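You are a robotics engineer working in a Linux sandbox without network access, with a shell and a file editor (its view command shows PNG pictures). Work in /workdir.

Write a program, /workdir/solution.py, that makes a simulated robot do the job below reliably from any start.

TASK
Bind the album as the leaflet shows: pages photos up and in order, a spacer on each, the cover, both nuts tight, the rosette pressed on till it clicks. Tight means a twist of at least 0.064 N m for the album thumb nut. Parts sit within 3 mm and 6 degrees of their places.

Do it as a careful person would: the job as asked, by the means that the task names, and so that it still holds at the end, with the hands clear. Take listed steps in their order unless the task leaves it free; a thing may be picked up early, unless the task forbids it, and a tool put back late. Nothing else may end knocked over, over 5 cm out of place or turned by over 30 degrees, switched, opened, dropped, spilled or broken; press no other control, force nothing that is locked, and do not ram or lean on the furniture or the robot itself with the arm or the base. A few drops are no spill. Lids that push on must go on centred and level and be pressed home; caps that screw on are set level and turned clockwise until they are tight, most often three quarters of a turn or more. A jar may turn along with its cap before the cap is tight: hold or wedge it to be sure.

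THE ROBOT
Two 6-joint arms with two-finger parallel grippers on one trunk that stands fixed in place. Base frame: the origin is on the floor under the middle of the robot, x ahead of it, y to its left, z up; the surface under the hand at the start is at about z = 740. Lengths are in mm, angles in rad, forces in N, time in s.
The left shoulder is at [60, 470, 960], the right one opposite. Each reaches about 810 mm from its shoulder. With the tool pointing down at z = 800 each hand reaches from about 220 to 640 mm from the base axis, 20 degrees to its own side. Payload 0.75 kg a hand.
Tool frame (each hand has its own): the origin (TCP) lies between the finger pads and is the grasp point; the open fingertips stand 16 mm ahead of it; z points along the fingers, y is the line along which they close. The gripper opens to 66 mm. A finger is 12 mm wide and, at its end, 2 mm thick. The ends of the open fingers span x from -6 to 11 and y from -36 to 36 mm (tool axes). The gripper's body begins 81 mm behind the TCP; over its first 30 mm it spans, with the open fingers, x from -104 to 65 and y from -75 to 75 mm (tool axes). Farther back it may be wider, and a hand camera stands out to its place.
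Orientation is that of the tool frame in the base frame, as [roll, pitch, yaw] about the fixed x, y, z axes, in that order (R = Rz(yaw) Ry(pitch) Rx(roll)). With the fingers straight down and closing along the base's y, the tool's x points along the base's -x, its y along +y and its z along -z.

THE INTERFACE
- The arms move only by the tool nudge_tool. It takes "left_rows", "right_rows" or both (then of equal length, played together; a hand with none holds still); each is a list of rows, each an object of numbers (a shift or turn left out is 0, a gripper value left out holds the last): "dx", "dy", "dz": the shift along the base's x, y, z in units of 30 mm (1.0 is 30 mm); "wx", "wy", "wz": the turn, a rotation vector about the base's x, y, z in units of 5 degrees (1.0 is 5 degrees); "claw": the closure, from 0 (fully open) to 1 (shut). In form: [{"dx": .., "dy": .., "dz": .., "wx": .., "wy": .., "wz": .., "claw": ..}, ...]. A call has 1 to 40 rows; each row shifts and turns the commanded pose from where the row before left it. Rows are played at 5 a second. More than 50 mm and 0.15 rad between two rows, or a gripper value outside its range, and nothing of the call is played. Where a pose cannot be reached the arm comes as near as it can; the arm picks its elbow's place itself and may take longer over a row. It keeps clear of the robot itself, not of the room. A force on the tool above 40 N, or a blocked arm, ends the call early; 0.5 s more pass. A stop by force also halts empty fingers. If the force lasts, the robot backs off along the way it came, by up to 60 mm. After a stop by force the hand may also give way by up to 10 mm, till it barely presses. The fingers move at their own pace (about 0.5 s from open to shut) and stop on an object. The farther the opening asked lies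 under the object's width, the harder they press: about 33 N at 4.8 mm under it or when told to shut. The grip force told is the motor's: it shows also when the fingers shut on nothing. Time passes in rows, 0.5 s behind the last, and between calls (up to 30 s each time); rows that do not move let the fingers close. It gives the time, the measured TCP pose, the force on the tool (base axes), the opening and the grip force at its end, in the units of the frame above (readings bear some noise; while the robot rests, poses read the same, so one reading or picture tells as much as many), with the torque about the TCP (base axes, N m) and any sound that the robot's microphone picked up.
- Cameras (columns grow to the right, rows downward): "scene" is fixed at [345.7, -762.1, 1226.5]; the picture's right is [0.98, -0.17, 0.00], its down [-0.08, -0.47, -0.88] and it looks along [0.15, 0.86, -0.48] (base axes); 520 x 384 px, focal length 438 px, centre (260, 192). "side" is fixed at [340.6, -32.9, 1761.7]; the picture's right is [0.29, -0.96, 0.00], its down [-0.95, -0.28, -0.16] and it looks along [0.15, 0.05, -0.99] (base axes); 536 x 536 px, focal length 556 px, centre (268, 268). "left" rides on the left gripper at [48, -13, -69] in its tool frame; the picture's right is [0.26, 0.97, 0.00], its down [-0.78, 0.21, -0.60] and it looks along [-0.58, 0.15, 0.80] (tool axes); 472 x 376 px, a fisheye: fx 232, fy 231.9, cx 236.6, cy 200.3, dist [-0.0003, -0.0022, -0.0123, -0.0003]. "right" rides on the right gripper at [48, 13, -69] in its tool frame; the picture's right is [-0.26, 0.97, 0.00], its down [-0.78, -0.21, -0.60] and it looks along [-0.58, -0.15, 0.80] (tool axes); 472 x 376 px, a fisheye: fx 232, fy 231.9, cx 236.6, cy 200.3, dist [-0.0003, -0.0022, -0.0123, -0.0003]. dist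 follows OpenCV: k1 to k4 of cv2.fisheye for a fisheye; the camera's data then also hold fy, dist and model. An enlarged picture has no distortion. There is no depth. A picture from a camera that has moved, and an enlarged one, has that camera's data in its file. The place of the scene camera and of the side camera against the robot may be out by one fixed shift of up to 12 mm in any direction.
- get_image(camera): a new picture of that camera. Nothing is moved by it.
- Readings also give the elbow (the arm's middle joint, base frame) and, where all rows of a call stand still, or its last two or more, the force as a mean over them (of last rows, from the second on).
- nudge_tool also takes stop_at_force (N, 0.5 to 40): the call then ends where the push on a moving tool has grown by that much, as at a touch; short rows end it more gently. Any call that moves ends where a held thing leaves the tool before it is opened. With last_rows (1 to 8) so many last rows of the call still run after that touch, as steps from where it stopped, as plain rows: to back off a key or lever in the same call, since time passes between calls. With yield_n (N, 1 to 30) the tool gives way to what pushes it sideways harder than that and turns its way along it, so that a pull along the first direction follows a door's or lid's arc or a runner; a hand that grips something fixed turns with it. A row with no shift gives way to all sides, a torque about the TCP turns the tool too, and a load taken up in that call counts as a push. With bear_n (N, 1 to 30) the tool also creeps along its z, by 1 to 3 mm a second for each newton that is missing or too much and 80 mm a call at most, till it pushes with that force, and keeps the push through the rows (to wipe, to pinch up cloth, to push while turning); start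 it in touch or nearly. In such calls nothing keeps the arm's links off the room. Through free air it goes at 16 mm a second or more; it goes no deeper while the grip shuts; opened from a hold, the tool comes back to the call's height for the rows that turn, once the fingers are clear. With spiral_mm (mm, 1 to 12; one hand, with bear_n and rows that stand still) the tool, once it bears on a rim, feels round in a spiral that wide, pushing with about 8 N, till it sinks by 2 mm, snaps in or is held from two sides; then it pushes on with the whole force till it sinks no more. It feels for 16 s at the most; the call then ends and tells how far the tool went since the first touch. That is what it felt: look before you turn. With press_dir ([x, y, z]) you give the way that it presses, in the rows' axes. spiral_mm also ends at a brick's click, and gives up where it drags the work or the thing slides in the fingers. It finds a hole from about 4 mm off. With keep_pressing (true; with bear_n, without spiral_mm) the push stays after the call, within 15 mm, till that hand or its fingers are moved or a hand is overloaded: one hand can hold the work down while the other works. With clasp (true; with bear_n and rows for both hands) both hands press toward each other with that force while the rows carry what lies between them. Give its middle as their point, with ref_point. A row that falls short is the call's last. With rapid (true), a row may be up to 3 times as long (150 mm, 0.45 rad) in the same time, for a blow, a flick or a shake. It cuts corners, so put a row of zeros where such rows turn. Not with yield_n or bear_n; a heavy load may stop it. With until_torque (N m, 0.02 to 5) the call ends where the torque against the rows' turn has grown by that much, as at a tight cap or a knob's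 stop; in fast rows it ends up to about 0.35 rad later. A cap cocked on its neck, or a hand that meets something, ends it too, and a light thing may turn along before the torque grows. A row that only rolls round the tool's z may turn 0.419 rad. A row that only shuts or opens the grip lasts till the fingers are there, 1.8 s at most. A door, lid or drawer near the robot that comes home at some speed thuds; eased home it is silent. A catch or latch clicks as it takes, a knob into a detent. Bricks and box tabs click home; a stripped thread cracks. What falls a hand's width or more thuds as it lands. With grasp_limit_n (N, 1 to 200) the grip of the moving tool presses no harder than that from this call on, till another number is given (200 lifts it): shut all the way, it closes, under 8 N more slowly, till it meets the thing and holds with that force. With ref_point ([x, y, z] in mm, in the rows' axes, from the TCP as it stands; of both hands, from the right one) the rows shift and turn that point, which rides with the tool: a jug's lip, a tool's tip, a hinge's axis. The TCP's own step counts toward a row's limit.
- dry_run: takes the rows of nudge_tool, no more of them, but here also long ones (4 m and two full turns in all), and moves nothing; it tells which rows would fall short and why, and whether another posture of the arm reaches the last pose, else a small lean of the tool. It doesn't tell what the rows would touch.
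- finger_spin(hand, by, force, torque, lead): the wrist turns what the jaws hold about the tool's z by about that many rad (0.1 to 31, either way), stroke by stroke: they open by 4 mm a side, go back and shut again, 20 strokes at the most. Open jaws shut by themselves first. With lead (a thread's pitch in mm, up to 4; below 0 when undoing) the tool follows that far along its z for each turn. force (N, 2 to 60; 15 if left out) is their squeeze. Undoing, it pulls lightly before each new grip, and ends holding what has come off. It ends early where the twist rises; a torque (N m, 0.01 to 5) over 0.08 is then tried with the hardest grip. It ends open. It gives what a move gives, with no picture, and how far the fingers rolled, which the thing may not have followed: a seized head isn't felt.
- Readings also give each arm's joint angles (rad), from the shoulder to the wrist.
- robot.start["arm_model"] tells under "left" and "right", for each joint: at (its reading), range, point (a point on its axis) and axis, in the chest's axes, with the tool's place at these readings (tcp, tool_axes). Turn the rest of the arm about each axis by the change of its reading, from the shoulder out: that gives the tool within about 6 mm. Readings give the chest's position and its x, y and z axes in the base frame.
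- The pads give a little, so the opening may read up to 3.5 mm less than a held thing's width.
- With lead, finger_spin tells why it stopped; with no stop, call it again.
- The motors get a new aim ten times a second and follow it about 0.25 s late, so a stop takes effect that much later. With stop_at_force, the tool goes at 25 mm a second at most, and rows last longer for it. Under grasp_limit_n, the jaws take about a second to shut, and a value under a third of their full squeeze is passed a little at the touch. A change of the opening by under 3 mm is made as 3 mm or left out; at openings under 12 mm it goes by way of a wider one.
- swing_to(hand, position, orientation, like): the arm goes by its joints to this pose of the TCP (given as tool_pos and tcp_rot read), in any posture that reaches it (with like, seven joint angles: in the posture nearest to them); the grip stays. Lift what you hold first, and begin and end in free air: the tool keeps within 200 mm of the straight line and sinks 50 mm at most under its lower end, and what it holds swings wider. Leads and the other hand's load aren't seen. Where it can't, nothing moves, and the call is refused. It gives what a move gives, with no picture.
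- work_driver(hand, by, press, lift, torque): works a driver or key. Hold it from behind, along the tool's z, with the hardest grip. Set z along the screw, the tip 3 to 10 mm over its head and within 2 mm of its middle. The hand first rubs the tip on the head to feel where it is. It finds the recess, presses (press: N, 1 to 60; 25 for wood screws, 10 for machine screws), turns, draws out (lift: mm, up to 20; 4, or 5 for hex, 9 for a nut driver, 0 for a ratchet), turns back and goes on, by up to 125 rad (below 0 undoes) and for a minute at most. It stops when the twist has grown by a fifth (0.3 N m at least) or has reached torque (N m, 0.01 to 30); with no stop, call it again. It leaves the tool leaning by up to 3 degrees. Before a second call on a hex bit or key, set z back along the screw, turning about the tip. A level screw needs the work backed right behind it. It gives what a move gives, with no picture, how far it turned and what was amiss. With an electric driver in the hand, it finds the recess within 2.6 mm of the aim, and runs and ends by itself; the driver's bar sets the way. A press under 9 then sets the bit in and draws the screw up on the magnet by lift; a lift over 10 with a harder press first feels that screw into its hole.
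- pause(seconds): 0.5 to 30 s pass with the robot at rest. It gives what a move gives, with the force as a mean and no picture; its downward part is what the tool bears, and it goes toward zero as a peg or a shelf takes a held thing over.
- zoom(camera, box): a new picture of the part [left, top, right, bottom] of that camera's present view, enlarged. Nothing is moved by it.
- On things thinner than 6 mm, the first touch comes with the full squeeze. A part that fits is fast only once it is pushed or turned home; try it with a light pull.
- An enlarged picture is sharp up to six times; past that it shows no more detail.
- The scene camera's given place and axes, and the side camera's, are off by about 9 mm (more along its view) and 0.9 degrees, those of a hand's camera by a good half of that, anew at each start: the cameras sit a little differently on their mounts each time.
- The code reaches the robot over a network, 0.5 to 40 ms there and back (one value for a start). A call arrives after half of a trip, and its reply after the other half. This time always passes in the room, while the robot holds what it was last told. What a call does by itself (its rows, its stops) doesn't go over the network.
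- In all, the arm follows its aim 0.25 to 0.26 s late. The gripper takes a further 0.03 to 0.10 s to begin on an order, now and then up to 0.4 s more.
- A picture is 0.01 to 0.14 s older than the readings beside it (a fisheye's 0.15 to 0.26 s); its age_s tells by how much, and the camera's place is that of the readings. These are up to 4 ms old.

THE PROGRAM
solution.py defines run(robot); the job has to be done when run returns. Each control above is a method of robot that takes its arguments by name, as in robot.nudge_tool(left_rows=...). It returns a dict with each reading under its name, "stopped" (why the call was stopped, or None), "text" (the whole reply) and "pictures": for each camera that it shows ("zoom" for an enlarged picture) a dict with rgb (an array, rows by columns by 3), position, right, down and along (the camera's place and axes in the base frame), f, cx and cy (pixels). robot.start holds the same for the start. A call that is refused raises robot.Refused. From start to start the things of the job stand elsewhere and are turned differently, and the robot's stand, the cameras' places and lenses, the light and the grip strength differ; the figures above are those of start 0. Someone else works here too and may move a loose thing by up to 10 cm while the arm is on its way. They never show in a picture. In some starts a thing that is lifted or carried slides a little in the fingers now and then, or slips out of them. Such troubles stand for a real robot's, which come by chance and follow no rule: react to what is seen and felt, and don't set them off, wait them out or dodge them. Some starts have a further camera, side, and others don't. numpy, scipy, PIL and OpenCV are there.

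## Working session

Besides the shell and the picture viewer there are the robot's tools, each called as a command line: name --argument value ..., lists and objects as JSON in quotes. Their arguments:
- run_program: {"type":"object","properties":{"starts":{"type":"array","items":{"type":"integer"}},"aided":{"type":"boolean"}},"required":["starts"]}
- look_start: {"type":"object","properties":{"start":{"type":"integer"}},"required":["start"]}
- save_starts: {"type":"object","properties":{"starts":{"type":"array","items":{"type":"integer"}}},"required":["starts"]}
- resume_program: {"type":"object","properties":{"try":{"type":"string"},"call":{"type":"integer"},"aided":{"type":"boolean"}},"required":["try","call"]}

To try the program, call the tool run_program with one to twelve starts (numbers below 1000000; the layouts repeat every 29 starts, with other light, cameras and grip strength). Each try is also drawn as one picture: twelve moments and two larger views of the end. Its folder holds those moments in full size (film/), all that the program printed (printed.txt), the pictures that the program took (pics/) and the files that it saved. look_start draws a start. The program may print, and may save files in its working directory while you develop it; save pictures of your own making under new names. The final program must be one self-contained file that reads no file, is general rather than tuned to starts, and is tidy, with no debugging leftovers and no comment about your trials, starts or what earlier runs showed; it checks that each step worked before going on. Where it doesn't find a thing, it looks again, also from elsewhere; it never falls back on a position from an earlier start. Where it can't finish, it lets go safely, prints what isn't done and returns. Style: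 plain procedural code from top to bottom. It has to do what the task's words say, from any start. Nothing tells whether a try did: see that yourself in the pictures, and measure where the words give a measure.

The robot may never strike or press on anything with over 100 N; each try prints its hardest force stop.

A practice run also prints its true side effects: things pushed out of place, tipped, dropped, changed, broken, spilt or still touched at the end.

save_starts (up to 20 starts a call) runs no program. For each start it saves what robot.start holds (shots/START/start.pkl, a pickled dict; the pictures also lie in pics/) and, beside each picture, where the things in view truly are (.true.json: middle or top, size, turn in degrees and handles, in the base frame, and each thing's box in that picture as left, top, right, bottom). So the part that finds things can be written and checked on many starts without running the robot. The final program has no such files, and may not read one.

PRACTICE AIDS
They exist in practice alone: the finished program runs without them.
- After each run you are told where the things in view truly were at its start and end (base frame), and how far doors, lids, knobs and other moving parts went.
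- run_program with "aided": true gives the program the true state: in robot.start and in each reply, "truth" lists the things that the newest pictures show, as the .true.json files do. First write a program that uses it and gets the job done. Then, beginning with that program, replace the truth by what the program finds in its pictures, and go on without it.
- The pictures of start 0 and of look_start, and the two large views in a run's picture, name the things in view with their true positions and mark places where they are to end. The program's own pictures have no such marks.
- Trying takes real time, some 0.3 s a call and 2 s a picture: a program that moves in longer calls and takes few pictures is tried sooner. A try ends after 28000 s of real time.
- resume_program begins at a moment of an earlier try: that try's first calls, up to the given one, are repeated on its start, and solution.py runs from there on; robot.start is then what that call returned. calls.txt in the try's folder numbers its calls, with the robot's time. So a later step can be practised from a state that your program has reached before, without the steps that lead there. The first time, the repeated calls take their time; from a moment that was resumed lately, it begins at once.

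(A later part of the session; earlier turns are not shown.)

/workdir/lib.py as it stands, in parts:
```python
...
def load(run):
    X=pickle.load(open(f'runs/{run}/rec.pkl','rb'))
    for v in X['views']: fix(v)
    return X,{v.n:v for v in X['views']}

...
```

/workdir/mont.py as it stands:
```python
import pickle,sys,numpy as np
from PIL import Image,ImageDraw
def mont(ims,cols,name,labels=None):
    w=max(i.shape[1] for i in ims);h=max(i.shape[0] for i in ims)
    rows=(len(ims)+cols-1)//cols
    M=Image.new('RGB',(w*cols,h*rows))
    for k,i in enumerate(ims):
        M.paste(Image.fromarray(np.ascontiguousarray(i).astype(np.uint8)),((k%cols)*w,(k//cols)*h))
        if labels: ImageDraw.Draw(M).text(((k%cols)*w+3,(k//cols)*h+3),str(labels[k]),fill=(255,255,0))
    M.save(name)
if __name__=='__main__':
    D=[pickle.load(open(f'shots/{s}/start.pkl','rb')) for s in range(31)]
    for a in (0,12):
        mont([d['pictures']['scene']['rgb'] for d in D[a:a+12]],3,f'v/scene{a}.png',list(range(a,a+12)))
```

```bash
cd /workdir && cat > t106.py <<'E'
import sys,pickle,numpy as np
d=pickle.load(open('runs/%s/rec.pkl'%sys.argv[1],'rb'))
names=sys.argv[2].split(',')
last={}
for i,(k,kw,r) in enumerate(d['rec']):
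    for t in r.get('truth',[]):
        if any(n in t['name'] for n in names):
            key=t['name']; v=np.r_[t['centre'],t['yaw'],t['tilt']]
            if 'nut' in key: continue
            if key not in last or abs(v-last[key]).max()>float(sys.argv[3]):
                print(i+1,k,r.get('clock'),key,v); last[key]=v
E
python3 t106.py 041_start28 "front cover" 1.5; echo; python3 t106.py 041_start3 "back cover" 2.5
```

```text
1 swing_to 2.4 album front cover [635. -55. 757. -90.   0.]
363 nudge_tool 827.2 album front cover [465.  12. 762. -90.   0.]
365 nudge_tool 829.5 album front cover [465.  14. 758. -89.   0.]
366 nudge_tool 830.5 album front cover [465.  14. 750. -89.   0.]
376 nudge_tool 856.1 album front cover [503.  98. 804. -90.   1.]
377 nudge_tool 857.2 album front cover [503.  97. 782. -90.  13.]
436 nudge_tool 1001.8 album front cover [503.  98. 788. -90.   1.]
438 nudge_tool 1004.5 album front cover [503.  98. 782. -90.  13.]
442 nudge_tool 1016.1 album front cover [503.  98. 788. -90.   1.]
444 nudge_tool 1019.1 album front cover [503.  98. 782. -90.  13.]
448 nudge_tool 1030.6 album front cover [504.  98. 788. -90.   1.]
450 nudge_tool 1034.4 album front cover [504.  98. 784. -93.   6.]
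451 nudge_tool 1037.7 album front cover [507.  97. 782. -88.  14.]
465 nudge_tool 1060.2 album front cover [508.  90. 780. -90.  15.]
476 nudge_tool 1085.5 album front cover [508.  88. 778. -91.   0.]
600 nudge_tool 1420.6 album front cover [510.  86. 779. -91.   1.]
604 nudge_tool 1435.3 album front cover [510.  84. 778. -91.   1.]
630 nudge_tool 1523.2 album front cover [512.  83. 778. -92.   0.]
654 nudge_tool 1604.6 album front cover [514.  82. 779. -92.   1.]
675 nudge_tool 1667.2 album front cover [516.  81. 778. -91.   1.]
703 nudge_tool 1743.9 album front cover [517.  79. 778. -92.   0.]
759 nudge_tool 1892.6 album front cover [518.  77. 778. -91.   0.]
822 nudge_tool 2102.2 album front cover [520.  75. 778. -91.   0.]
841 nudge_tool 2159.6 album front cover [521.  73. 778. -90.   0.]
871 nudge_tool 2243.3 album front cover [523.  73. 778. -88.   0.]
883 nudge_tool 2274.6 album front cover [522.  76. 778. -89.   0.]
983 nudge_tool 2482.0 album front cover [520.  77. 778. -88.   0.]
1029 nudge_tool 2563.8 album front cover [518.  77. 778. -88.   0.]
1044 nudge_tool 2596.6 album front cover [529.  78. 778. -87.   0.]
1062 nudge_tool 2624.0 album front cover [531.  76. 778. -87.   0.]
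1079 nudge_tool 2651.9 album front cover [533.  75. 778. -86.   0.]
1125 nudge_tool 2735.1 album front cover [531.  75. 778. -86.   0.]

1 swing_to 2.1 album back cover [505.   0. 765. -90.   0.]
88 nudge_tool 189.5 album back cover [505.   1. 766. -90.   3.]
90 nudge_tool 192.4 album back cover [505.   0. 765. -90.   0.]
386 nudge_tool 959.9 album back cover [510.  -1. 774. -90.   9.]
387 nudge_tool 963.6 album back cover [514.   2. 774. -88.   9.]
388 nudge_tool 967.1 album back cover [506.   0. 770. -90.   5.]
390 nudge_tool 971.8 album back cover [507.  -2. 768. -93.   3.]
392 nudge_tool 974.5 album back cover [511.  -2. 777. -91.  12.]
393 nudge_tool 978.1 album back cover [512.   2. 772. -87.   7.]
396 nudge_tool 986.3 album back cover [507.  -2. 768. -92.   3.]
398 nudge_tool 989.0 album back cover [512.  -1. 778. -90.  13.]
399 nudge_tool 992.4 album back cover [519.   3. 773. -85.   8.]
402 nudge_tool 1001.4 album back cover [520.   3. 769. -83.   4.]
404 nudge_tool 1004.1 album back cover [525.   5. 779. -83.  14.]
405 nudge_tool 1007.8 album back cover [517.  -1. 776. -81.  10.]
406 nudge_tool 1011.4 album back cover [518.   0. 769. -78.   4.]
408 nudge_tool 1016.2 album back cover [519.  -4. 769. -78.   3.]
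410 nudge_tool 1019.0 album back cover [525.  -2. 780. -78.  15.]
411 nudge_tool 1021.2 album back cover [527. -25. 770. -97.   4.]
459 nudge_tool 1132.4 album back cover [528. -26. 770. -97.   1.]
461 nudge_tool 1136.5 album back cover [527. -25. 770. -97.   4.]
463 nudge_tool 1142.9 album back cover [495. -17. 792. -56.   5.]
466 nudge_tool 1146.1 album back cover [520. -16. 795. -56.   4.]
467 nudge_tool 1149.6 album back cover [521. -15. 785. -56.   5.]
470 nudge_tool 1158.3 album back cover [520. -17. 773. -56.   2.]
472 nudge_tool 1161.6 album back cover [519. -18. 773. -59.   2.]
479 nudge_tool 1177.4 album back cover [519. -18. 771. -64.   0.]
480 nudge_tool 1180.5 album back cover [523. -21. 771. -65.   0.]
482 nudge_tool 1187.1 album back cover [526. -21. 769. -69.   4.]
483 nudge_tool 1190.4 album back cover [528. -12. 769. -75.   4.]
484 nudge_tool 1193.7 album back cover [537.  -2. 769. -72.   4.]
497 nudge_tool 1213.0 album back cover [537.  -2. 770. -72.   1.]
500 nudge_tool 1218.6 album back cover [537.  -2. 770. -76.   3.]
501 nudge_tool 1222.2 album back cover [490. -13. 790. -66.   3.]
504 nudge_tool 1225.4 album back cover [515. -13. 795. -66.   3.]
505 nudge_tool 1229.0 album back cover [517. -12. 787. -65.   3.]
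506 nudge_tool 1232.7 album back cover [515. -14. 781. -66.   4.]
508 nudge_tool 1237.6 album back cover [516. -14. 774. -66.   4.]
510 nudge_tool 1240.9 album back cover [508.  -8. 773. -82.   3.]
511 nudge_tool 1244.2 album back cover [507.  -6. 769. -82.   8.]
515 nudge_tool 1249.9 album back cover [508.  -6. 770. -83.   4.]
517 nudge_tool 1255.4 album back cover [507.  -5. 769. -83.   8.]
518 nudge_tool 1258.9 album back cover [508.  -8. 770. -83.   5.]
520 nudge_tool 1264.3 album back cover [508.  -7. 769. -83.   8.]
521 nudge_tool 1267.9 album back cover [508.  -9. 770. -82.   5.]
523 nudge_tool 1273.4 album back cover [508.  -8. 769. -82.   8.]
524 nudge_tool 1276.9 album back cover [508.  -8. 770. -82.   5.]
526 nudge_tool 1282.1 album back cover [508.  -7. 769. -82.   8.]
527 nudge_tool 1285.6 album back cover [508.  -8. 770. -82.   5.]
529 nudge_tool 1291.0 album back cover [508.  -7. 769. -83.   8.]
530 nudge_tool 1294.6 album back cover [508.  -9. 770. -82.   4.]
532 nudge_tool 1300.0 album back cover [508.  -7. 769. -82.   8.]
534 nudge_tool 1303.8 album back cover [508.  -9. 770. -82.   5.]
535 nudge_tool 1307.1 album back cover [508.  -8. 769. -82.   8.]
536 nudge_tool 1310.4 album back cover [508.  -8. 770. -82.   5.]
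538 nudge_tool 1315.6 album back cover [508.  -7. 769. -82.   8.]
539 nudge_tool 1318.9 album back cover [508.  -8. 770. -82.   4.]
541 nudge_tool 1324.2 album back cover [508.  -7. 769. -82.   8.]
542 nudge_tool 1327.5 album back cover [508.  -8. 770. -83.   5.]
543 nudge_tool 1330.8 album back cover [508.  -7. 769. -83.   8.]
547 nudge_tool 1343.3 album back cover [508.  -9. 770. -83.   3.]
549 nudge_tool 1348.5 album back cover [508.  -7. 769. -83.   8.]
550 nudge_tool 1351.8 album back cover [508. -10. 770. -82.   5.]
552 nudge_tool 1357.0 album back cover [508.  -9. 769. -82.   9.]
554 nudge_tool 1360.8 album back cover [508. -10. 770. -82.   5.]
556 nudge_tool 1366.1 album back cover [508.  -9. 769. -82.   9.]
557 nudge_tool 1369.6 album back cover [508. -10. 770. -83.   5.]
558 nudge_tool 1372.9 album back cover [508.  -9. 769. -83.   9.]
559 nudge_tool 1376.2 album back cover [508. -10. 770. -83.   4.]
561 nudge_tool 1381.6 album back cover [508.  -8. 769. -83.   9.]
562 nudge_tool 1385.0 album back cover [508.  -8. 769. -84.   6.]
563 nudge_tool 1388.1 album back cover [508.  -8. 769. -84.   9.]
564 nudge_tool 1391.4 album back cover [507.  -7. 769. -86.   6.]
565 nudge_tool 1394.7 album back cover [507.  -6. 769. -85.   9.]
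566 nudge_tool 1398.0 album back cover [508.  -9. 770. -84.   4.]
568 nudge_tool 1403.3 album back cover [508.  -8. 769. -84.   9.]
571 nudge_tool 1408.6 album back cover [508.  -8. 769. -85.   6.]
573 nudge_tool 1413.9 album back cover [507.  -7. 769. -84.   9.]
576 nudge_tool 1423.8 album back cover [508.  -8. 770. -85.   5.]
578 nudge_tool 1428.9 album back cover [507.  -7. 769. -85.   9.]
579 nudge_tool 1432.2 album back cover [508.  -8. 770. -84.   4.]
581 nudge_tool 1437.4 album back cover [507.  -7. 769. -84.   9.]
582 nudge_tool 1440.8 album back cover [507.  -8. 769. -85.   6.]
583 nudge_tool 1443.9 album back cover [507.  -7. 769. -85.   9.]
584 nudge_tool 1447.2 album back cover [507.  -8. 770. -85.   5.]
586 nudge_tool 1452.4 album back cover [508.  -7. 769. -85.   9.]
587 nudge_tool 1455.8 album back cover [507.  -8. 770. -85.   5.]
588 nudge_tool 1459.2 album back cover [507.  -7. 769. -85.   9.]
590 nudge_tool 1462.7 album back cover [508.  -8. 770. -85.   4.]
591 nudge_tool 1466.2 album back cover [508.  -7. 769. -85.   9.]
596 nudge_tool 1473.5 album back cover [508.  -7. 769. -84.   6.]
601 nudge_tool 1489.9 album back cover [508.  -8. 769. -83.   9.]
602 nudge_tool 1493.2 album back cover [508.  -8. 769. -83.   6.]
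605 nudge_tool 1503.0 album back cover [508.  -8. 769. -83.   9.]
606 nudge_tool 1506.3 album back cover [508.  -8. 770. -83.   4.]
607 nudge_tool 1509.6 album back cover [508.  -6. 769. -83.   8.]
608 nudge_tool 1512.9 album back cover [507.  -5. 770. -86.   4.]
609 nudge_tool 1516.2 album back cover [507.  -4. 769. -86.   8.]
613 nudge_tool 1526.4 album back cover [507.  -5. 770. -87.   4.]
614 nudge_tool 1529.9 album back cover [507.  -4. 769. -87.   9.]
616 nudge_tool 1533.5 album back cover [507.  -7. 769. -86.   5.]
618 nudge_tool 1538.7 album back cover [507.  -7. 769. -85.   9.]
619 nudge_tool 1542.1 album back cover [507.  -5. 769. -85.   5.]
620 nudge_tool 1545.7 album back cover [507.  -4. 769. -85.   8.]
626 nudge_tool 1557.8 album back cover [507.  -4. 769. -86.   5.]
627 nudge_tool 1561.3 album back cover [507.  -3. 769. -85.   8.]
629 nudge_tool 1564.9 album back cover [507.  -5. 770. -85.   4.]
630 nudge_tool 1568.2 album back cover [507.  -3. 769. -85.   8.]
634 nudge_tool 1578.5 album back cover [508.  -7. 770. -84.   5.]
636 nudge_tool 1583.7 album back cover [508.  -6. 769. -84.   8.]
637 nudge_tool 1587.0 album back cover [508.  -6. 770. -85.   3.]
638 nudge_tool 1590.4 album back cover [507.  -5. 769. -85.   8.]
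640 nudge_tool 1593.9 album back cover [507.  -6. 770. -85.   4.]
641 nudge_tool 1597.2 album back cover [507.  -5. 769. -85.   8.]
646 nudge_tool 1609.3 album back cover [508.  -9. 770. -84.   4.]
648 nudge_tool 1614.7 album back cover [508.  -8. 769. -84.   9.]
649 nudge_tool 1618.0 album back cover [508.  -9. 770. -83.   4.]
651 nudge_tool 1623.2 album back cover [508.  -8. 769. -83.   9.]
655 nudge_tool 1628.8 album back cover [508. -10. 770. -83.   5.]
657 nudge_tool 1634.0 album back cover [508.  -9. 769. -83.   9.]
660 nudge_tool 1639.3 album back cover [509. -10. 770. -83.   5.]
662 nudge_tool 1644.3 album back cover [509.  -9. 769. -83.   9.]
663 nudge_tool 1647.6 album back cover [507.  -6. 770. -88.   3.]
665 nudge_tool 1652.9 album back cover [507.  -6. 769. -88.   8.]
667 nudge_tool 1656.6 album back cover [506.  -3. 770. -91.   3.]
668 nudge_tool 1660.0 album back cover [506.  -3. 768. -91.   6.]
669 nudge_tool 1663.3 album back cover [503.  -7. 770. -98.   3.]
671 nudge_tool 1668.9 album back cover [505.  -5. 769. -97.   8.]
677 nudge_tool 1680.7 album back cover [502.  -8. 770. -99.   4.]
679 nudge_tool 1686.1 album back cover [504.  -7. 769. -99.   8.]
680 nudge_tool 1689.3 album back cover [ 504.  -11.  770. -102.    5.]
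682 nudge_tool 1694.9 album back cover [ 505.   -9.  769. -101.    8.]
686 nudge_tool 1700.4 album back cover [ 502.  -13.  770. -104.    4.]
688 nudge_tool 1706.0 album back cover [ 505.  -11.  770. -104.   10.]
689 nudge_tool 1709.1 album back cover [ 503.  -14.  770. -105.    3.]
691 nudge_tool 1714.5 album back cover [ 505.  -11.  770. -104.    8.]
692 nudge_tool 1718.0 album back cover [ 504.  -14.  770. -106.    5.]
693 nudge_tool 1721.3 album back cover [ 505.  -12.  770. -105.   11.]
695 nudge_tool 1723.3 album back cover [ 504.  -13.  770. -105.    8.]
701 nudge_tool 1730.9 album back cover [ 499.  -17.  770. -109.    4.]
702 nudge_tool 1734.2 album back cover [ 501.  -15.  770. -108.    8.]
703 nudge_tool 1737.3 album back cover [ 501.  -16.  770. -108.    4.]
705 nudge_tool 1742.5 album back cover [ 502.  -15.  770. -107.    8.]
709 nudge_tool 1748.0 album back cover [ 499.  -19.  771. -111.    4.]
710 nudge_tool 1751.2 album back cover [ 501.  -17.  770. -110.    8.]
713 nudge_tool 1756.1 album back cover [ 497.  -20.  771. -113.    4.]
714 nudge_tool 1759.2 album back cover [ 500.  -20.  771. -112.    4.]
715 nudge_tool 1760.9 album back cover [ 500.  -19.  770. -112.    7.]
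719 nudge_tool 1764.9 album back cover [ 500.  -20.  771. -112.    4.]
723 nudge_tool 1770.5 album back cover [ 496.  -22.  771. -115.    4.]
724 nudge_tool 1773.6 album back cover [ 497.  -23.  771. -115.    0.]
733 nudge_tool 1790.6 album back cover [ 500.  -22.  771. -113.    2.]
735 nudge_tool 1792.6 album back cover [ 500.  -20.  771. -113.    8.]
739 nudge_tool 1797.8 album back cover [ 497.  -22.  771. -115.    3.]
740 nudge_tool 1800.9 album back cover [ 497.  -23.  771. -114.    0.]
743 nudge_tool 1804.8 album back cover [ 500.  -25.  771. -115.    2.]
745 nudge_tool 1806.9 album back cover [ 500.  -27.  773. -115.    9.]
757 nudge_tool 1819.1 album back cover [ 502.  -27.  772. -116.    5.]
759 nudge_tool 1821.0 album back cover [ 502.  -26.  771. -116.    2.]
763 nudge_tool 1825.9 album back cover [ 501.  -15.  771. -135.    0.]
764 nudge_tool 1828.8 album back cover [ 500.  -17.  771. -135.    7.]
768 nudge_tool 1836.7 album back cover [ 501.  -15.  771. -135.    0.]
773 nudge_tool 1845.4 album back cover [ 500.  -17.  771. -136.    7.]
775 nudge_tool 1848.3 album back cover [ 509.   -2.  771. -157.    0.]
776 nudge_tool 1851.2 album back cover [ 505.   -7.  771. -152.    7.]
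777 nudge_tool 1853.7 album back cover [ 513.    4.  770. -167.    1.]
778 nudge_tool 1856.4 album back cover [ 509.   -4.  768. -165.    6.]
779 nudge_tool 1859.1 album back cover [ 518.    8.  768. -179.    3.]
780 nudge_tool 1861.8 album back cover [ 511.    2.  768. -172.    6.]
781 nudge_tool 1864.3 album back cover [517.  14. 765. 176.   0.]
```

```bash
cd /workdir && grep -n -E "INJECTED|CHECKPOINT" runs/041_start3/printed.txt | cut -c1-160; awk '/stack_up front cover/{f=1} f{print; n++} n>75{exit}' runs/041_start3/printed.txt | cut -c1-250
```

```text
26:CHECKPOINT prepare call 50 real 93
40:CHECKPOINT stack_up red page call 72 real 153
63:CHECKPOINT stack_up spacer call 114 real 349
77:CHECKPOINT stack_up cream page call 136 real 411
97:CHECKPOINT stack_up spacer call 181 real 576
111:CHECKPOINT stack_up green page call 203 real 664
129:CHECKPOINT stack_up spacer call 237 real 950
143:CHECKPOINT stack_up pink page call 258 real 1063
157:CHECKPOINT stack_up spacer call 283 real 1218
171:CHECKPOINT stack_up blue page call 304 real 1334
185:CHECKPOINT stack_up spacer call 329 real 1461
199:CHECKPOINT stack_up front cover call 354 real 1565
485:CHECKPOINT screw_on nut call 785 real 6348
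490:  INJECTED DROP nut stack 31.0 [-59. -72.  44.]
CHECKPOINT stack_up front cover call 354 real 1565
  plan nut 9.7 right [31, 0, 0, -2.5] -15.0 (array([-125.,  -72.,    0.]), np.float64(0.0)) hind 0.0
  sight nut 1.0 1.0 [ 0.5  0.   0.5 -0.  -8.3  0. ]
  pick nut [ 0.8 -0.8  1.3 -5.   1.9 -1.8] [-0.7 -0.9  0.2 -3.3 10.7 -3.9] 17.1
  release [-0.6 -0.3  0.2 -0.6  2.6 -0.3]
  plan nut 3.6 left [39, 0, 0, -2.5] -22.0 None hind 0.0
  sight nut 1.0 1.0 [  0.9  -0.1   0.7   1.3 -10.3   0. ]
  pick nut [-0.1 -1.   0.9  8.5  6.9  5.2] [ 0.3 -0.7  1.6 12.8  2.4  7.1] 17.1
  hold 1.0 [-0.5  0.5 -0.  -0.9  0.8 -0. ] 17.1
  post 0.93 [0. 0. 0.] [  3. -36.] 39
  above [ 0.4  1.9 13.6  2.5  2.6  2.5]
  above [ 0.3 -1.  12.3 -1.4 -3.6 -0.5]
  hold 1.0 [ 0.  -0.  -0.  -1.   0.5 -0. ] 17.1
  in [ 0.3 -2.2 -0.2 -6.4 -6.9 -6.5]
  hold 1.0 [-0.   0.  -0.  -1.2  0.1 -0. ] 17.1
  above [ 3.5  3.7 15.1  0.6 -2.1  5.4]
  above [-1.8 -0.   9.1  6.4  3.   1.6]
  hold 1.0 [ 0.2 -0.  -0.  -1.  -0.3 -0. ] 17.1
  in [  2.5  -1.6   3.7  -7.3 -15.6  -3.6]
  hold 1.0 [ 0.1  0.  -0.  -1.  -0.1 -0. ] 17.1
  above [ 2.6  4.8 12.6  4.8  4.6  7.1]
  above [ 1.   1.1 10.9 -4.  -3.4  3.6]
  hold 1.0 [-0.   0.  -0.  -0.9 -0.5 -0. ] 17.1
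  in [  2.3  -3.2   5.9  -8.7 -17.9  -7.3]
  hold 1.0 [ 0.1 -0.  -0.  -1.1 -0.4 -0. ] 17.1
  above [ 7.6  6.8 14.7 -2.  -5.8 10.1]
  above [ 7.3  8.1 11.9  3.1 -3.2 18.8]
  hold 1.0 [ 0.2 -0.  -0.  -1.3 -0.5 -0. ] 17.1
  in [  9.7   7.9   6.5  -3.2 -11.1  16. ]
  hold 1.0 [ 0.6 -0.1 -0.  -1.2  0.1 -0. ] 17.1
  above [ 3.8  3.7 18.2  3.9 -3.8  7.6]
  above [ 6.1  7.1  7.7 -4.3 -2.1 12.2]
  hold 1.0 [ 0.2 -0.  -0.  -1.5 -0.1 -0. ] 17.1
  in [  8.    4.1   6.3  -6.  -17.4   5. ]
  hold 1.0 [ 0.3 -0.  -0.  -1.3  0.1 -0. ] 17.1
   [call 411 nudge_tool] stopped in row 9 (left hand): the held thing left the tool; the commanded pose is now the measured one
  LOOK FOR nut [-51. -23.  64.]
  found nut True 1.0 [10.7 -9.2 38.4] [13.9 -9.4 31. ] [0. 5.] T [ 8 -9 48] y250 t4 | T [-228 -427    0] y-74 t0 |
  plan nut 3.7 left [39, 0, 0, -2.5] -37.0 None hind 0.0
  sight nut 0 1.0 [ -6.1  -0.1   7.3 -24.3   1.    0. ]
  fallen? 174.6875 [3.5 4. ] 0.02 [ 0.9  -0.44] [-5.6 -2.2]
  LOOK FOR nut [ 15. -10.  59.]
  found nut False 1.0 [ 18.  -61.4  -0.1] [ 18.  -61.3   0. ] [0. 1.] T [ 8 -9 48] y250 t4 | T [-228 -427    0] y-74 t0 |
  plan nut 9.7 right [31, 0, 0, -2.5] 15.0 (array([-125.,  -72.,    0.]), np.float64(0.0)) hind 0.0
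  sight nut 0 0.78 [-5.8 -1.2 -0.8  0.4  0.  -0. ]
  LOOK FOR nut [ 21. -59.  40.]
  found nut True 1.0 [ 7.6 -5.8 37.6] [ 7.2 -3.2 31. ] [0. 4.] T [ 8 -9 48] y250 t4 | T [-228 -427    0] y-74 t0 |
  plan nut 3.7 left [39, 0, 0, -2.5] -30.0 None hind 0.0
  sight nut 1.0 1.0 [  1.1  -6.4   6.9 -25.5  -8.7  -0. ]
  plan nut 3.7 left [39, 0, 0, -2.5] -37.0 None hind 0.0
  sight nut 1.0 1.0 [ -0.6   1.9   7.2 -25.2  -1.4   0. ]
  pick nut [-1.3  0.5 -3.2 -7.1 -1.5  1.4] [-1.9  0.2 -3.6 -6.4  0.1 -2.3] 16.9
  hold 0.77 [ 1.1 -2.   0.  -0.4 -0.   0. ] 16.9
  post 0.0 [1. 5. 0.] [  3. -36.] 39
  above [-0.7  1.6  9.9  5.6  5.3 -2.8]
  above [ 0.4  1.1 11.5 -2.9 -0.2  6.2]
  hold 0.91 [ 0.  -0.1  0.  -0.7 -0.1  0. ] 16.9
  in [-0.1 -0.7 -3.3 -0.6  0.7  0.7]
  hold 0.83 [ 0.2 -0.1  0.  -0.6 -0.   0. ] 16.9
  turn 39.0 [-1.9 -2.7 -1.8  3.6 -2.1  3.3] 16.9 12.6 -0.04 1161.6 [542  19 797] 162 2 | [519 -18 773] -59 2 |
  nut 0.94 [-1.2 -0.6] 41.5 strayed [1.4 0.5] [  3. -36.] [-1.  2. -2. -1.  1.  1.] [543  19 794] 162 0 | [519 -18 771] -59 0 |
   back [ 0.1 -0.3  1.4]  turn 39.0 [ 1.7 -0.2  0.4 -2.2 -7.1  2. ] 16.6 32.4 -0.06 1168.6 [544  18 794] 123 0 | [518 -19 771] -61 0 |
   back [-0.2 -1.3  4.4]  nut 0.97 [ 0.8 -1. ] 41.5 strayed [0.3 1.6] [  3. -36.] [-3.  4. -1.  3. -1. -2.] [544  18 794] 123 0 | [519 -19 771] -61 0 |
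   back [-1.5 -0.7  1. ]  turn 39.0 [ 2.1  0.7  0.5 -3.7 -6.1  0.5] 16.8 33.2 -0.16 1177.4 [546  17 794] 86 0 | [519 -18 771] -64 0 |
   back [ 0.  -0.5  1.2]  turn 39.0 [ 3.7  1.6  0.  -3.8 -5.3 -0. ] 16.2 32.8 -0.1 1183.8 [553  15 794] 48 0 | [524 -19 771] -67 0 |
   back [-0.7 -0.3  0.5]  turn 39.0 [ 2.1  0.7 -0.3 -2.1 -8.2  2.5] 0.0 24.3 -0.04 1190.4 [560  19 794] 43 4 | [528 -12 769] -75 4 |
  nut 0.75 [0.3 4. ] 35.3 strayed [-0.  -2.7] [  3. -36.] [-3.  4.  1.  1. -3. -1.] [567  28 795] 44 4 | [537  -2 769] -72 4 |
   back [ 0.2 -4.1  0.4]  nut 0.6 [2.  5.7] 50.2 strayed [-2. -8.] [  3. -36.] [-3.  4.  2.  2. -1. -2.] [567  28 795] 44 4 | [537  -2 769] -72 4 |
  LOOK FOR nut [-11.  22.  39.]
  found nut True 1.0 [ 8.3 27.2 36.8] [ 9.3 26.8 31. ] [0. 4.] T [ 7 28 49] y134 t4 | T [-228 -427    0] y-74 t0 |
  plan nut 3.6 left [39, 0, 0, -2.5] -7.0 None hind 0.0
  sight nut 1.0 1.0 [ -2.3   0.2   7.7 -20.1 -10.8   0. ]
  pick nut [ -2.5  -1.7  -3.5   1.1   1.3 -10.6] [-3.  -0.8 -3.9  1.2  4.4 -3.5] 17.1
  hold 0.36 [ 2.3 -0.5  0.   0.1 -0.5  0. ] 16.8
  post 0.0 [ 4.8 -5.   0. ] [  3. -36.] 39
  above [ 0.2  2.5 11.4  1.1  2.   2.9]
```

```bash
cd /workdir && grep -h -E "^  (posts|seated)" runs/039_*/printed.txt runs/041_*/printed.txt runs/037_*/printed.txt runs/036_*/printed.txt 2>/dev/null | awk '/posts/{p=$2" "$3} /seated/{print p, $2, $3, $4, $5}' | sort -k1,1n | awk 'NR<25'; echo; grep -h -E "^  seated" runs/039_*/printed.txt runs/041_*/printed.txt | awk '{print $2}' | sort -n | uniq -c
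```

```text
0.1 0.51 0.88 [18.5 2.2] [
0.36 0.57 0.83 [1.6 1.9] [-1.8
0.44 0.95 0.98 [0.7 1. ]
0.46 0.59 0.96 [0.2 0.9] [
0.52 0.29 0.99 [1.2 0.8] [-0.2
0.52 0.36 1.0 [1.4 0.9] [
0.52 0.53 1.0 [0.8 1.5] [0.3
0.52 0.86 0.98 [0.9 0.4] [
0.53 0.8 0.99 [1.2 1.1] [-0.9
0.54 0.85 0.95 [1.1 1. ]
0.54 0.85 0.98 [0.4 0.5] [-0.
0.55 0.25 1.0 [1.3 1. ]
0.55 0.42 1.0 [1.6 1. ]
0.57 0.56 0.98 [1.4 0.8] [
0.57 0.74 0.99 [1. 1.1] [
0.58 0.7 0.98 [0.8 0.4] [
0.59 0.61 0.99 [1. 0.6] [-0.1
0.59 0.67 0.98 [0.9 1.1] [
0.59 0.72 0.98 [2. 0.4] [
0.6 0.4 1.0 [0.7 1.2] [-0.5
0.6 0.59 0.99 [0.6 0.7] [-0.4
0.6 0.7 1.0 [0.4 1.1] [0.3
0.62 0.63 0.99 [0.6 1.2] [-1.3
0.63 0.29 0.99 [1.2 1.3] [-0.8

      1 0.83
      1 0.85
      3 0.88
      5 0.89
      9 0.9
      7 0.91
     10 0.92
     16 0.93
     15 0.94
     16 0.95
      4 0.96
     15 0.97
     29 0.98
     32 0.99
     34 1.0
```

```bash
cd /workdir && cat lib.py t42.py; python3 - <<'E'
import re,glob,collections
D=collections.defaultdict(list)
for f in glob.glob('/workdir/runs/0[34]*/printed.txt'):
    p=s=None
    for l in open(f):
        if l.startswith('  posts'): p=[float(x) for x in l.split()[1:3]]
        if l.startswith('  seated'): s=float(l.split()[1])
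        if l.startswith('CHECKPOINT stack_up') and s: D[' '.join(l.split()[2:-4])].append([s]+p); s=None
import numpy as np
for k,v in D.items():
    v=np.array(v); print(k,len(v),np.percentile(v[:,0],[0,5,25,50]),np.percentile(v[:,1:].min(1),[0,5,25,50]),np.percentile(v[:,1:].max(1),[0,5,25,50]))
E
```

```text
import pickle,time,sys
exec(open('/workdir/a_core.py').read()+open('/workdir/b_see.py').read()+open('/workdir/c_plan.py').read())
from mont import mont
np.set_printoptions(suppress=True,linewidth=200,precision=2)
K=np.array([1,1,1,1000,1000,1000])
def rect(v,pose,hx,hy,res=.25):
    xs=np.arange(hx,-hx-1e-6,-res);ys=np.arange(hy,-hy-1e-6,-res)
    P=np.stack(np.broadcast_arrays(xs[:,None],ys[None,:],0.),-1)
    return np.nan_to_num(sample(v.rgb,v.picture,v.board@pose,P)).clip(0,255).astype(np.uint8)
def draw(v,kind,pose,res=.25,m=12):
    z=kind.edges[0][0,2];hx,hy=kind.half+m
    I=rect(v,pose@flat(0,0,z),hx,hy,res)
    cam=inv(v.board@pose)[:3,3]
    for p in kind.edges[0]:
        p=cam+(p-cam)*(z-cam[2])/(p[2]-cam[2]);I[int(round((hx-p[0])/res)),int(round((hy-p[1])/res))]=(0,255,255)
    return I
def old(run):
    X=pickle.load(open(f'runs/{run}/rec.pkl','rb'))['extra'];g={}
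    for e in X:
        v=e[2]
        if not hasattr(v,'locked'): continue
        raw=v.picture['rgb'].astype(np.float32)
        g.setdefault(e[1],np.nansum(v.rgb,(0,1))/raw.sum((0,1)))
        v.rgb=without_fingers(SimpleNamespace(opening=v.opening,mount=inv(v.tip)@inv(v.board)),v.picture,raw*g[e[1]])
    return [e for e in X if hasattr(e[2],'locked')]
def load(run):
    X=pickle.load(open(f'runs/{run}/rec.pkl','rb'))
    for v in X['views']: fix(v)
    return X,{v.n:v for v in X['views']}

def fix(v):
    if v.rgb is None: v.rgb=without_fingers(v,v.picture,v.picture['rgb'].astype(np.float32)*v.white/255)
    v.rgb=v.rgb.astype(np.float32)
    if not hasattr(v,'white'):
        raw=v.picture['rgb'].astype(np.float32);ok=np.isfinite(v.rgb[...,0])&(raw.min(2)>30)
        v.white=255*np.median(v.rgb[ok]/raw[ok],0)
    return v
from lib import *
run=sys.argv[1]
X,V=load(run)
ims=[cv2.resize(V[int(n)].picture['rgb'],None,fx=1.5,fy=1.5,interpolation=cv2.INTER_CUBIC) for n in sys.argv[2:]]
mont(ims,min(3,len(ims)),'v/a.png',sys.argv[2:])
red page 56 [0.83 0.9  0.97 0.98] [0.     0.     0.4325 0.68  ] [0.61   0.74   0.8075 0.86  ]
spacer 243 [0.66  0.881 0.92  0.94 ] [0.   0.   0.37 0.68] [0.58 0.75 0.85 0.87]
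cream page 51 [0.76 0.95 0.97 0.98] [0.    0.    0.455 0.63 ] [0.72 0.74 0.8  0.86]
green page 50 [0.91   0.9545 0.98   0.99  ] [0.     0.     0.3625 0.59  ] [0.52  0.539 0.63  0.675]
pink page 47 [0.94 0.96 0.98 1.  ] [0.   0.   0.49 0.76] [0.72  0.74  0.795 0.85 ]
blue page 45 [0.93  0.962 0.98  0.99 ] [0.   0.   0.39 0.68] [0.59 0.65 0.72 0.75]
front cover 43 [0.83  0.941 0.95  0.97 ] [0.    0.    0.355 0.81 ] [0.57  0.772 0.885 0.9  ]
 1 [0.89 0.89 0.89 0.89] [0.5 0.5 0.5 0.5] [0.73 0.73 0.73 0.73]
```

```bash
cd /workdir && python3 - <<'E'
import pickle,numpy as np
d=pickle.load(open('runs/041_start3/rec.pkl','rb'))
for i in range(372,395):
    k,kw,r=d['rec'][i]
    T=[t for t in r.get('truth',[]) if 'nut' in t['name'] and t['centre'][2]>770 or 'back cover' in t['name']]
    print(i+1,k,len(kw.get('left_rows',[])),r.get('clock'),r.get('left_tool_pos'),r.get('left_force'),r.get('left_opening'),[(t['centre'],t['yaw'],t['tilt']) for t in T])
E
grep -h -A12 "^  post " runs/0[34]*/printed.txt | grep -E "^  (in|turn|nut) " | cut -c1-150 | head -0
python3 - <<'E'
import glob,re
import numpy as np
rows=[]
for f in sorted(glob.glob('/workdir/runs/0[234]*/printed.txt')):
    L=open(f).read().split('\n')
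    for i,l in enumerate(L):
        if l.startswith('  post '):
            seq=[]
            for m in L[i+1:i+45]:
                if m.startswith('  in '): seq.append([float(x) for x in re.findall(r'-?\d+\.?\d*',m)[:3]])
                if m.startswith('  turn') or 'LOOK' in m or m.startswith('  plan'): break
            nxt=next((m for m in L[i+1:i+50] if m.startswith('  nut ')),'')
            print(f[14:28],l[7:11],l.split()[-1],seq,nxt[6:35])
E
```

```text
373 nudge_tool 2 930.7 [425.3, -63.8, 790.2] [-3.3, 5.2, -1.1] 32.1 [([505.0, 0.0, 765.0], -90.0, 0)]
374 nudge_tool 11 933.4 [426.4, -64.8, 767.8] [0.8, -1.9, -2.3] 32.1 [([505.0, 0.0, 765.0], -90.0, 0)]
375 nudge_tool 8 935.5 [426.4, -63.9, 759.2] [-1.0, 2.5, -1.9] 32.1 [([505.0, 0.0, 765.0], -90.0, 0)]
376 nudge_tool 2 937.2 [426.3, -64.1, 758.7] [2.9, -5.7, 0.0] 17.1 [([505.0, 0.0, 765.0], -90.0, 0)]
377 nudge_tool 21 942.0 [504.5, 21.8, 813.2] [-3.1, 5.4, -1.8] 17.1 [([517.0, 20.0, 804.0], 167.0, 1), ([505.0, 0.0, 765.0], -90.0, 0)]
378 swing_to 0 942.7 [504.6, 21.7, 813.4] [-2.4, 5.4, -1.6] 17.1 [([517.0, 20.0, 805.0], 167.0, 1), ([505.0, 0.0, 765.0], -90.0, 0)]
379 get_image 0 None None None None [([517.0, 20.0, 805.0], 167.0, 1), ([505.0, 0.0, 765.0], -90.0, 0)]
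380 nudge_tool 9 945.2 [531.2, 20.0, 816.9] [6.7, -9.2, -2.3] 17.1 [([543.0, 19.0, 808.0], 167.0, 1), ([505.0, 0.0, 765.0], -90.0, 0)]
381 nudge_tool 15 948.7 [533.5, 22.4, 809.9] [-5.4, 8.0, -0.5] 17.1 [([546.0, 21.0, 801.0], 167.0, 2), ([505.0, 0.0, 765.0], -90.0, 0)]
382 nudge_tool 16 952.6 [533.5, 19.6, 808.4] [-4.7, 7.5, -0.4] 17.1 [([545.0, 18.0, 800.0], 167.0, 2), ([505.0, 0.0, 765.0], -90.0, 0)]
383 get_image 0 None None None None [([545.0, 18.0, 800.0], 167.0, 2), ([505.0, 0.0, 765.0], -90.0, 0)]
384 nudge_tool 19 957.1 [534.0, 18.5, 797.7] [0.4, -1.0, 1.7] 17.1 [([546.0, 17.0, 789.0], 167.0, 2), ([505.0, 0.0, 765.0], -90.0, 0)]
385 get_image 0 None None None None [([546.0, 17.0, 789.0], 167.0, 2), ([505.0, 0.0, 765.0], -90.0, 0)]
386 nudge_tool 10 959.9 [533.8, 20.3, 811.7] [7.4, -10.8, -3.5] 17.1 [([546.0, 19.0, 804.0], 169.0, 9), ([510.0, -1.0, 774.0], -90.0, 9)]
387 nudge_tool 16 963.6 [536.6, 24.4, 811.3] [5.8, -6.4, -0.2] 17.1 [([549.0, 23.0, 803.0], 169.0, 9), ([514.0, 2.0, 774.0], -88.0, 9)]
388 nudge_tool 15 967.1 [531.3, 20.7, 805.3] [-5.0, 7.1, -1.5] 17.1 [([544.0, 19.0, 797.0], 169.0, 5), ([506.0, 0.0, 770.0], -90.0, 5)]
389 get_image 0 None None None None [([544.0, 19.0, 797.0], 169.0, 5), ([506.0, 0.0, 770.0], -90.0, 5)]
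390 nudge_tool 20 971.8 [534.4, 18.5, 801.3] [1.6, -1.0, 3.1] 17.1 [([547.0, 17.0, 793.0], 168.0, 3), ([507.0, -2.0, 768.0], -93.0, 3)]
391 get_image 0 None None None None [([547.0, 17.0, 793.0], 168.0, 3), ([507.0, -2.0, 768.0], -93.0, 3)]
392 nudge_tool 10 974.5 [533.5, 19.0, 816.4] [7.2, -9.8, -2.9] 17.1 [([546.0, 17.0, 808.0], 168.0, 12), ([511.0, -2.0, 777.0], -91.0, 12)]
393 nudge_tool 15 978.1 [535.5, 25.3, 809.1] [-3.3, 4.7, -2.7] 17.1 [([548.0, 24.0, 801.0], 169.0, 7), ([512.0, 2.0, 772.0], -87.0, 7)]
394 nudge_tool 16 981.8 [533.9, 21.7, 807.2] [-0.2, 3.1, -0.9] 17.1 [([547.0, 20.0, 799.0], 169.0, 6), ([510.0, 0.0, 771.0], -89.0, 6)]
395 get_image 0 None None None None [([547.0, 20.0, 799.0], 169.0, 6), ([510.0, 0.0, 771.0], -89.0, 6)]
030_start1/pri 0.91 ] [[0.3, 0.3, -3.1]] 
033_start1/pri 0.96 21 [[0.2, 0.4, -2.4]] 1.0 [ 0.6 -0.1 -0.2 -0.4 -0.1
033_start1/pri 0.9  14 [[0.4, 0.1, -0.1]] 1.0 [ 0.5 -0.1 -0.2  0.8  0.5
033_start11/pr 0.94 26 [[0.4, 0.3, -1.5]] 1.0 [ 0.8 -0.5 -0.2 -0.4  0.1
033_start11/pr 0.89 31 [[-0.5, -0.7, -1.5]] 1.0 [-0.  -1.  -0.2  0.4  0.2
033_start13/pr 0.94 18 [[0.9, 0.7, -1.6]] 1.0 [ 0.5  0.1 -0.2  0.1  0.3
033_start27/pr 0.94 21 [[0.3, 0.2, -1.7]] 0.95 [ 0.7 -0.3 -0.1 -0.8  0.
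033_start27/pr 0.81 31 [[0.6, -0.6, -1.7]] 1.0 [ 1.1 -1.  -0.1 -0.4  0.6
033_start3/pri 0.93 12 [[0.3, 0.6, -2.1]] 1.0 [ 0.6  1.  -0.2  1.8  0.2
033_start6/pri 0.95 21 [[-0.2, -0.2, -1.0]] 1.0 [ 0.8 -0.7 -0.2 -0.   0.1
033_start6/pri 0.9  13 [[0.2, 0.7, -0.3]] 1.0 [ 0.2  0.2 -0.2  0.9  1.1
034_start19/pr 0.94 12 [[0.6, 0.5, -1.7]] 1.0 [0.7 0.4] 35.7 [-564.4   
034_start32/pr 0.93 12 [[-0.3, 1.0, -0.1]] 1.0 [ 0.5 -0.4] 36.2 [-560.5 
034_start4/pri 0.95 22 [[0.2, -0.0, -1.6]] 1.0 [ 0.3 -0.3] 35.3 [-575.6 
034_start4/pri 0.93 13 [[-0.1, -0.6, -1.4]] 1.0 [0.7 0.4] 34.3 [-558.6  -
034_start42/pr 0.73 18 [] 
034_start45/pr 0.93 8 [[-0.1, 0.4, -1.6]] 0.98 [ 1.  -0.3] 34.8 [-595.6
034_start5/pri 0.93 12 [[1.2, -0.5, -1.7]] 0.98 [ 1.5 -1. ] 34.6 [-618.4
034_start5/pri 0.9  15 [[0.1, 0.6, -1.1]] 1.0 [ 0.7 -0.1] 35.4 [-631.  
034_start9/pri 0.94 22 [[0.2, -0.1, -1.1]] 0.98 [ 0.8 -0.4] 35.8 [-545.9
034_start9/pri 0.93 15 [] 
037_start0/pri 0.9  23 [[0.3, -0.1, -1.2]] 1.0 [ 0.6 -0.4] 34.6 [-556.6 
037_start0/pri 0.95 31 [[-0.1, -1.0, -1.1]] 1.0 [ 0.2 -1.3] 34.9 [-556.5 
037_start13/pr 0.93 19 [[-0.0, -0.6, 0.0]] 1.0 [ 0.4 -0.1] 34.8 [-553.  
037_start13/pr 0.94 27 [[-0.9, 1.2, -0.6]] 0.65 [ 2.1 -4.5] 28.1 [-550.2
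037_start13/pr 0.93 28 [[1.3, 0.2, -0.3]] 0.74 [ 1.  -0.5] 27.4 [-551.7
037_start13/pr 0.91 28 [[0.5, 1.5, 0.2]] 0.75 [-5.3  2. ] 23.6 [-550.8
037_start13/pr 0.57 27 [[0.2, 0.6, -1.7]] 1.0 [1.3 0.3] 36.5 [-550.9   
037_start23/pr 0.91 14 [[0.3, -0.1, -1.6]] 1.0 [0.6 0.2] 34.3 [-563.    
037_start23/pr 0.88 23 [[0.4, 0.3, -1.5]] 1.0 [-0.4 -0.4] 34.6 [-556.7 
037_start23/pr 0.0  30 [[-3.0, -1.9, -2.8], [-1.8, -1.6, -5.4]] 1.0 [ 0.7 -1.2] 38.2 [-551.3 
037_start27/pr 0.94 21 [[0.6, 0.0, -1.7]] 0.98 [ 1.  -0.2] 36.2 [-561.9
037_start27/pr 0.55 31 [[0.3, -0.2, -0.7]] 1.0 [ 0.8 -0.6] 36.8 [-560.1 
037_start3/pri 0.93 12 [[0.2, 0.2, -2.3]] 1.0 [0.7 1. ] 35.9 [-549.2   
037_start5/pri 0.93 13 [[1.3, -0.7, -1.9]] 0.95 [ 1.3 -1.1] 34.9 [-607.4
037_start5/pri 0.93 16 [[-0.1, 0.6, -1.4]] 1.0 [ 0.8 -0. ] 34.7 [-606.6 
037_start6/pri 0.96 21 [[4.4, 1.1, 4.1], [10.1, 6.3, 4.2], [4.7, 3.3, 3.9], [3.9, 1.2, 3.9], [5.7, 1.7, 3.6]] 
037_start8/pri 0.91 27 [[-0.4, -0.5, -1.5]] 1.0 [ 0.2 -0.5] 35.2 [-557.3 
037_start8/pri 0.95 31 [[-0.3, -0.2, -1.2]] 1.0 [ 0.3 -1.1] 35.4 [-548.3 
039_start10/pr 0.93 31 [[-0.4, -0.6, -1.8]] 1.0 [ 0.9 -0.5] 35.5 strayed 
039_start10/pr 0.93 39 [[0.3, 0.6, -1.0]] 1.0 [0.3 0.1] 35.8 strayed [-
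039_start14/pr 0.95 31 [[0.0, -0.4, -1.2]] 1.0 [ 0.8 -0.5] 35.4 strayed 
039_start14/pr 0.92 42 [[0.5, 0.2, -1.6]] 1.0 [0.2 0.5] 35.0 strayed [-
039_start15/pr 0.95 31 [[0.7, 0.2, -2.5]] 1.0 [ 0.8 -0.6] 35.3 strayed 
039_start15/pr 0.88 31 [[-0.2, -0.2, -1.3]] 1.0 [ 0.7 -1.3] 35.9 strayed 
039_start17/pr 0.93 31 [[0.0, 0.2, -4.5]] 1.0 [ 0.9 -0.1] 34.4 strayed 
039_start17/pr 0.92 31 [[0.3, -0.6, -0.9]] 1.0 [ 0.1 -1.1] 35.0 strayed 
039_start18/pr 0.93 36 [[0.7, 0.2, -1.9]] 1.0 [ 1.2 -0.4] 34.6 strayed 
039_start18/pr 0.93 31 [[-0.3, -0.8, -1.7]] 1.0 [ 0.4 -1.2] 35.2 strayed 
039_start20/pr 0.92 39 [[0.4, -0.9, -1.8]] 1.0 [ 0.8 -1. ] 35.5 strayed 
039_start20/pr 0.92 31 [[0.6, -1.0, -1.5]] 1.0 [ 0.4 -1.1] 36.0 strayed 
039_start21/pr 0.91 36 [[0.7, -0.0, -1.7]] 1.0 [ 1.2 -0.4] 35.0 strayed 
039_start21/pr 0.91 31 [[0.4, -0.3, -1.7]] 1.0 [ 0.5 -0.8] 36.2 strayed 
039_start22/pr 0.95 31 [[-0.5, -0.7, -2.4]] 1.0 [ 0.9 -0.9] 35.4 strayed 
039_start3/pri 0.94 39 [[0.8, -0.1, -2.2]] 1.0 [ 1.2 -0.1] 35.9 strayed 
039_start3/pri 0.92 31 [[0.4, 0.7, -1.0]] 1.0 [ 0.3 -0. ] 36.2 strayed 
041_start22/pr 0.92 31 [[0.9, -0.7, -1.4]] 1.0 [ 0.7 -0.9] 35.3 strayed 
041_start22/pr 0.94 31 [[0.9, -0.8, -1.2]] 1.0 [ 0.6 -1. ] 35.6 strayed 
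041_start24/pr 0.91 31 [[-0.1, 0.3, -1.5]] 1.0 [ 0.7 -0.4] 34.9 strayed 
041_start24/pr 0.93 31 [[0.5, -0.9, -0.9]] 1.0 [-0.1 -1. ] 35.3 strayed 
041_start25/pr 0.94 31 [[1.0, -0.4, -1.1]] 1.0 [ 0.6 -0.5] 34.8 strayed 
041_start25/pr 0.9  31 [[-0.1, -0.7, -3.8]] 1.0 [-0.  -1.2] 35.1 strayed 
041_start28/pr 0.5  31 [[2.1, -1.0, 2.4], [1.7, -2.2, 1.6], [1.9, -1.0, 1.5]] 0.95 [-0.2  5.5] 9.4 strayed 
041_start28/pr 0.89 31 [[0.0, -1.8, -4.9]] 0.65 [4.  5.3] 31.6 strayed [
041_start28/pr 0.87 31 [[1.0, -0.8, -1.2]] 1.0 [ 0.8 -0.9] 34.9 strayed 
041_start28/pr 0.87 31 [[0.2, -1.6, -1.8]] 1.0 [ 0.  -1.1] 35.5 strayed 
041_start3/pri 0.93 39 [[0.3, -2.2, -0.2], [2.5, -1.6, 3.7], [2.3, -3.2, 5.9], [9.7, 7.9, 6.5], [8.0, 4.1, 6.3]] 
041_start3/pri 0.0  39 [[-0.1, -0.7, -3.3]] 0.94 [-1.2 -0.6] 41.5 strayed
041_start3/pri 0.0  39 [[0.2, -0.9, -1.0]] 1.0 [-1.   3.6] 36.0 strayed 
041_start3/pri 0.02 31 [[0.7, 0.4, -2.9]] 0.62 [ 0.1 -2. ] 44.2 strayed
041_start46/pr 0.93 31 [[0.3, -0.2, 1.4]] 1.0 [ 1.3 -0.3] 35.3 strayed 
041_start46/pr 0.87 25 [[-0.3, 0.4, -0.2]] 1.0 [ 0.5 -0.6] 37.0 strayed 
041_start55/pr 0.92 31 [[1.2, 0.6, -0.5]] 1.0 [1.  0.1] 35.6 strayed [-
041_start55/pr 0.91 36 [[0.4, -0.6, -1.5]] 1.0 [ 0.1 -0.9] 35.6 strayed 
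```

```bash
cd /workdir; for s in 22 24 25 46 55; do echo == $s; grep -E "INJECTED|SHOVE|PINCH|LOOK FOR|RUB|stopped|SET BACK|NOT SEEN|NOLOCK|REFUSED|thud|out of reach" runs/041_start$s/printed.txt | cut -c1-130; done; echo; python3 - <<'E'
import glob
for f in sorted(glob.glob('/workdir/runs/0[34][91]*/printed.txt')):
    p=s=None
    for l in open(f):
        if l.startswith('  posts'): p=[float(x) for x in l.split()[1:3]]
        if l.startswith('  seated'): s=float(l.split()[1])
        if l.startswith('CHECKPOINT stack_up front'): print(f[14:26],s,p,end=' | ')
E
```

```text
== 22
  INJECTED DROP blue page stack 23.0 [11. 29. 55.]
  LOOK FOR blue page [-44.  29.  53.]
  NOT SEEN [(np.float64(0.87), array([20.7,  1. ])), (np.float64(0.73), array([36.2,  3.1]))]
  PINCH 2.2 right [-65. -66.  25.]
  LOOK FOR blue page [-99. -92.  62.]
  INJECTED DROP front cover stack 28.0 [ 14. -13.  54.]
  LOOK FOR front cover [-75. -12.  55.]
  NOT SEEN [(np.float64(0.68), array([42.2,  2.6])), (np.float64(0.68), array([42.2,  2.6]))]
  INJECTED DROP nut stack 31.0 [-80. -10.  44.]
  LOOK FOR nut [-133.   -9.   51.]
  INJECTED DROP rosette stack 31.0 [ 121. -167.   13.]
  LOOK FOR rosette [  68. -168.   17.]
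== 24
  INJECTED DROP green page stack 13.0 [34. 58. 57.]
  LOOK FOR green page [-21.  58.  55.]
  NOT SEEN [(np.float64(0.94), array([11.6,  0.8])), (np.float64(0.84), array([27.5,  1.1]))]
  SHOVE 6.8 left 0 [26.9 18.1  7.6] [26.3 35.1  7.6] -30.0
  LOOK FOR green page [26. 35. 68.]
  SHOVE 6.0 left 0 [-38.3  31.9   3.2] [-39.1  37.6   3.2] 13.0
  LOOK FOR green page [-39.  36.  70.]
  SHOVE 1.1 left 28.0 [49.6 81.3  3.2] [32.6 79.6  3.2] 6.0
  LOOK FOR green page [36. 80. 67.]
  INJECTED DROP nut stack 31.0 [-60.  -1.  62.]
  LOOK FOR nut [-114.   -2.   67.]
== 25
  RUB [ 1.6 -2.  -0.5  2.6 -2.7  2.2]
  INJECTED DROP rosette stack 31.0 [ 172. -306.    9.]
  LOOK FOR rosette [ 117. -306.   15.]
== 46
  INJECTED DROP cream page stack 8.0 [ 0. -1. 62.]
  LOOK FOR cream page [-55.  -1.  60.]
  NOT SEEN [(np.float64(0.78), array([8.7, 2.1])), (np.float64(0.64), array([28.9,  2.8]))]
  INJECTED DROP spacer stack 10.0 [-58. -47.  25.]
  LOOK FOR spacer [-112.  -47.   30.]
  NOT SEEN [(np.float64(0.67), array([9.5, 0.9])), (np.float64(0.72), array([38.4,  3.5]))]
  RUB [ 2.  -1.2  0.1  5.5 -2.8 -1.2]
  RUB [ 1.2 -0.5  0.2  7.4  1.4  7. ]
  RUB [ 0.7 -2.1  0.2  3.1 -1.9  2.9]
  LOOK FOR spacer [-53.  20.  49.]
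  SHOVE 3.2 left 8.0 [-57.9   1.2  15.4] [-57.3  46.1  15.4] -91.0
  LOOK FOR spacer [-49.  28.  64.]
  SHOVE 2.8 left 0 [-58.7   6.2  20.3] [-59.1  35.2  20.3] -30.0
  LOOK FOR spacer [-58.  27.  90.]
  INJECTED DROP nut stack 31.0 [-13. -19.  48.]
  LOOK FOR nut [-66. -20.  54.]
== 55
  NOT SEEN [(np.float64(0.68), array([8.9, 1.5])), (np.float64(0.66), array([39.2,  2. ]))]
  NOT SEEN [(np.float64(0.94), array([16.8,  1.3])), (np.float64(0.88), array([28.7,  2.4]))]
  RUB [ 1.1 -0.4  0.1  0.7 -1.7  2.5]
  RUB [ 1.5 -0.9  0.   2.2 -0.8  1.6]
  RUB [ 0.5 -1.2  0.1  1.2 -0.9  1.8]
  RUB [ 1.4 -1.  -0.2  5.9 -2.   0.6]
  RUB [ 1.5 -0.9 -0.3  0.2 -4.7  0.5]
  INJECTED DROP nut stack 31.0 [-14. -16.  47.]
  LOOK FOR nut [-67. -16.  54.]

039_start10/ 0.96 [0.89, 0.01] | 039_start14/ 0.95 [0.9, 0.74] | 039_start15/ 0.95 [0.89, 0.93] | 039_start17/ 0.99 [0.9, 0.88] | 039_start18/ 0.99 [0.87, 0.83] | 039_start20/ 0.96 [0.92, 0.34] | 039_start21/ 1.0 [0.89, 0.69] | 039_start22/ 0.95 [0.9, 0.87] | 039_start3/p 0.99 [0.9, 0.89] | 041_start22/ 1.0 [0.9, 0.91] | 041_start24/ 0.96 [0.88, 0.91] | 041_start25/ 1.0 [0.87, 0.87] | 041_start28/ 0.83 [0.36, 0.57] | 041_start3/p 0.99 [0.91, 0.91] | 041_start46/ 0.97 [0.9, 0.56] | 041_start55/ 0.97 [0.91, 0.84] | 
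```

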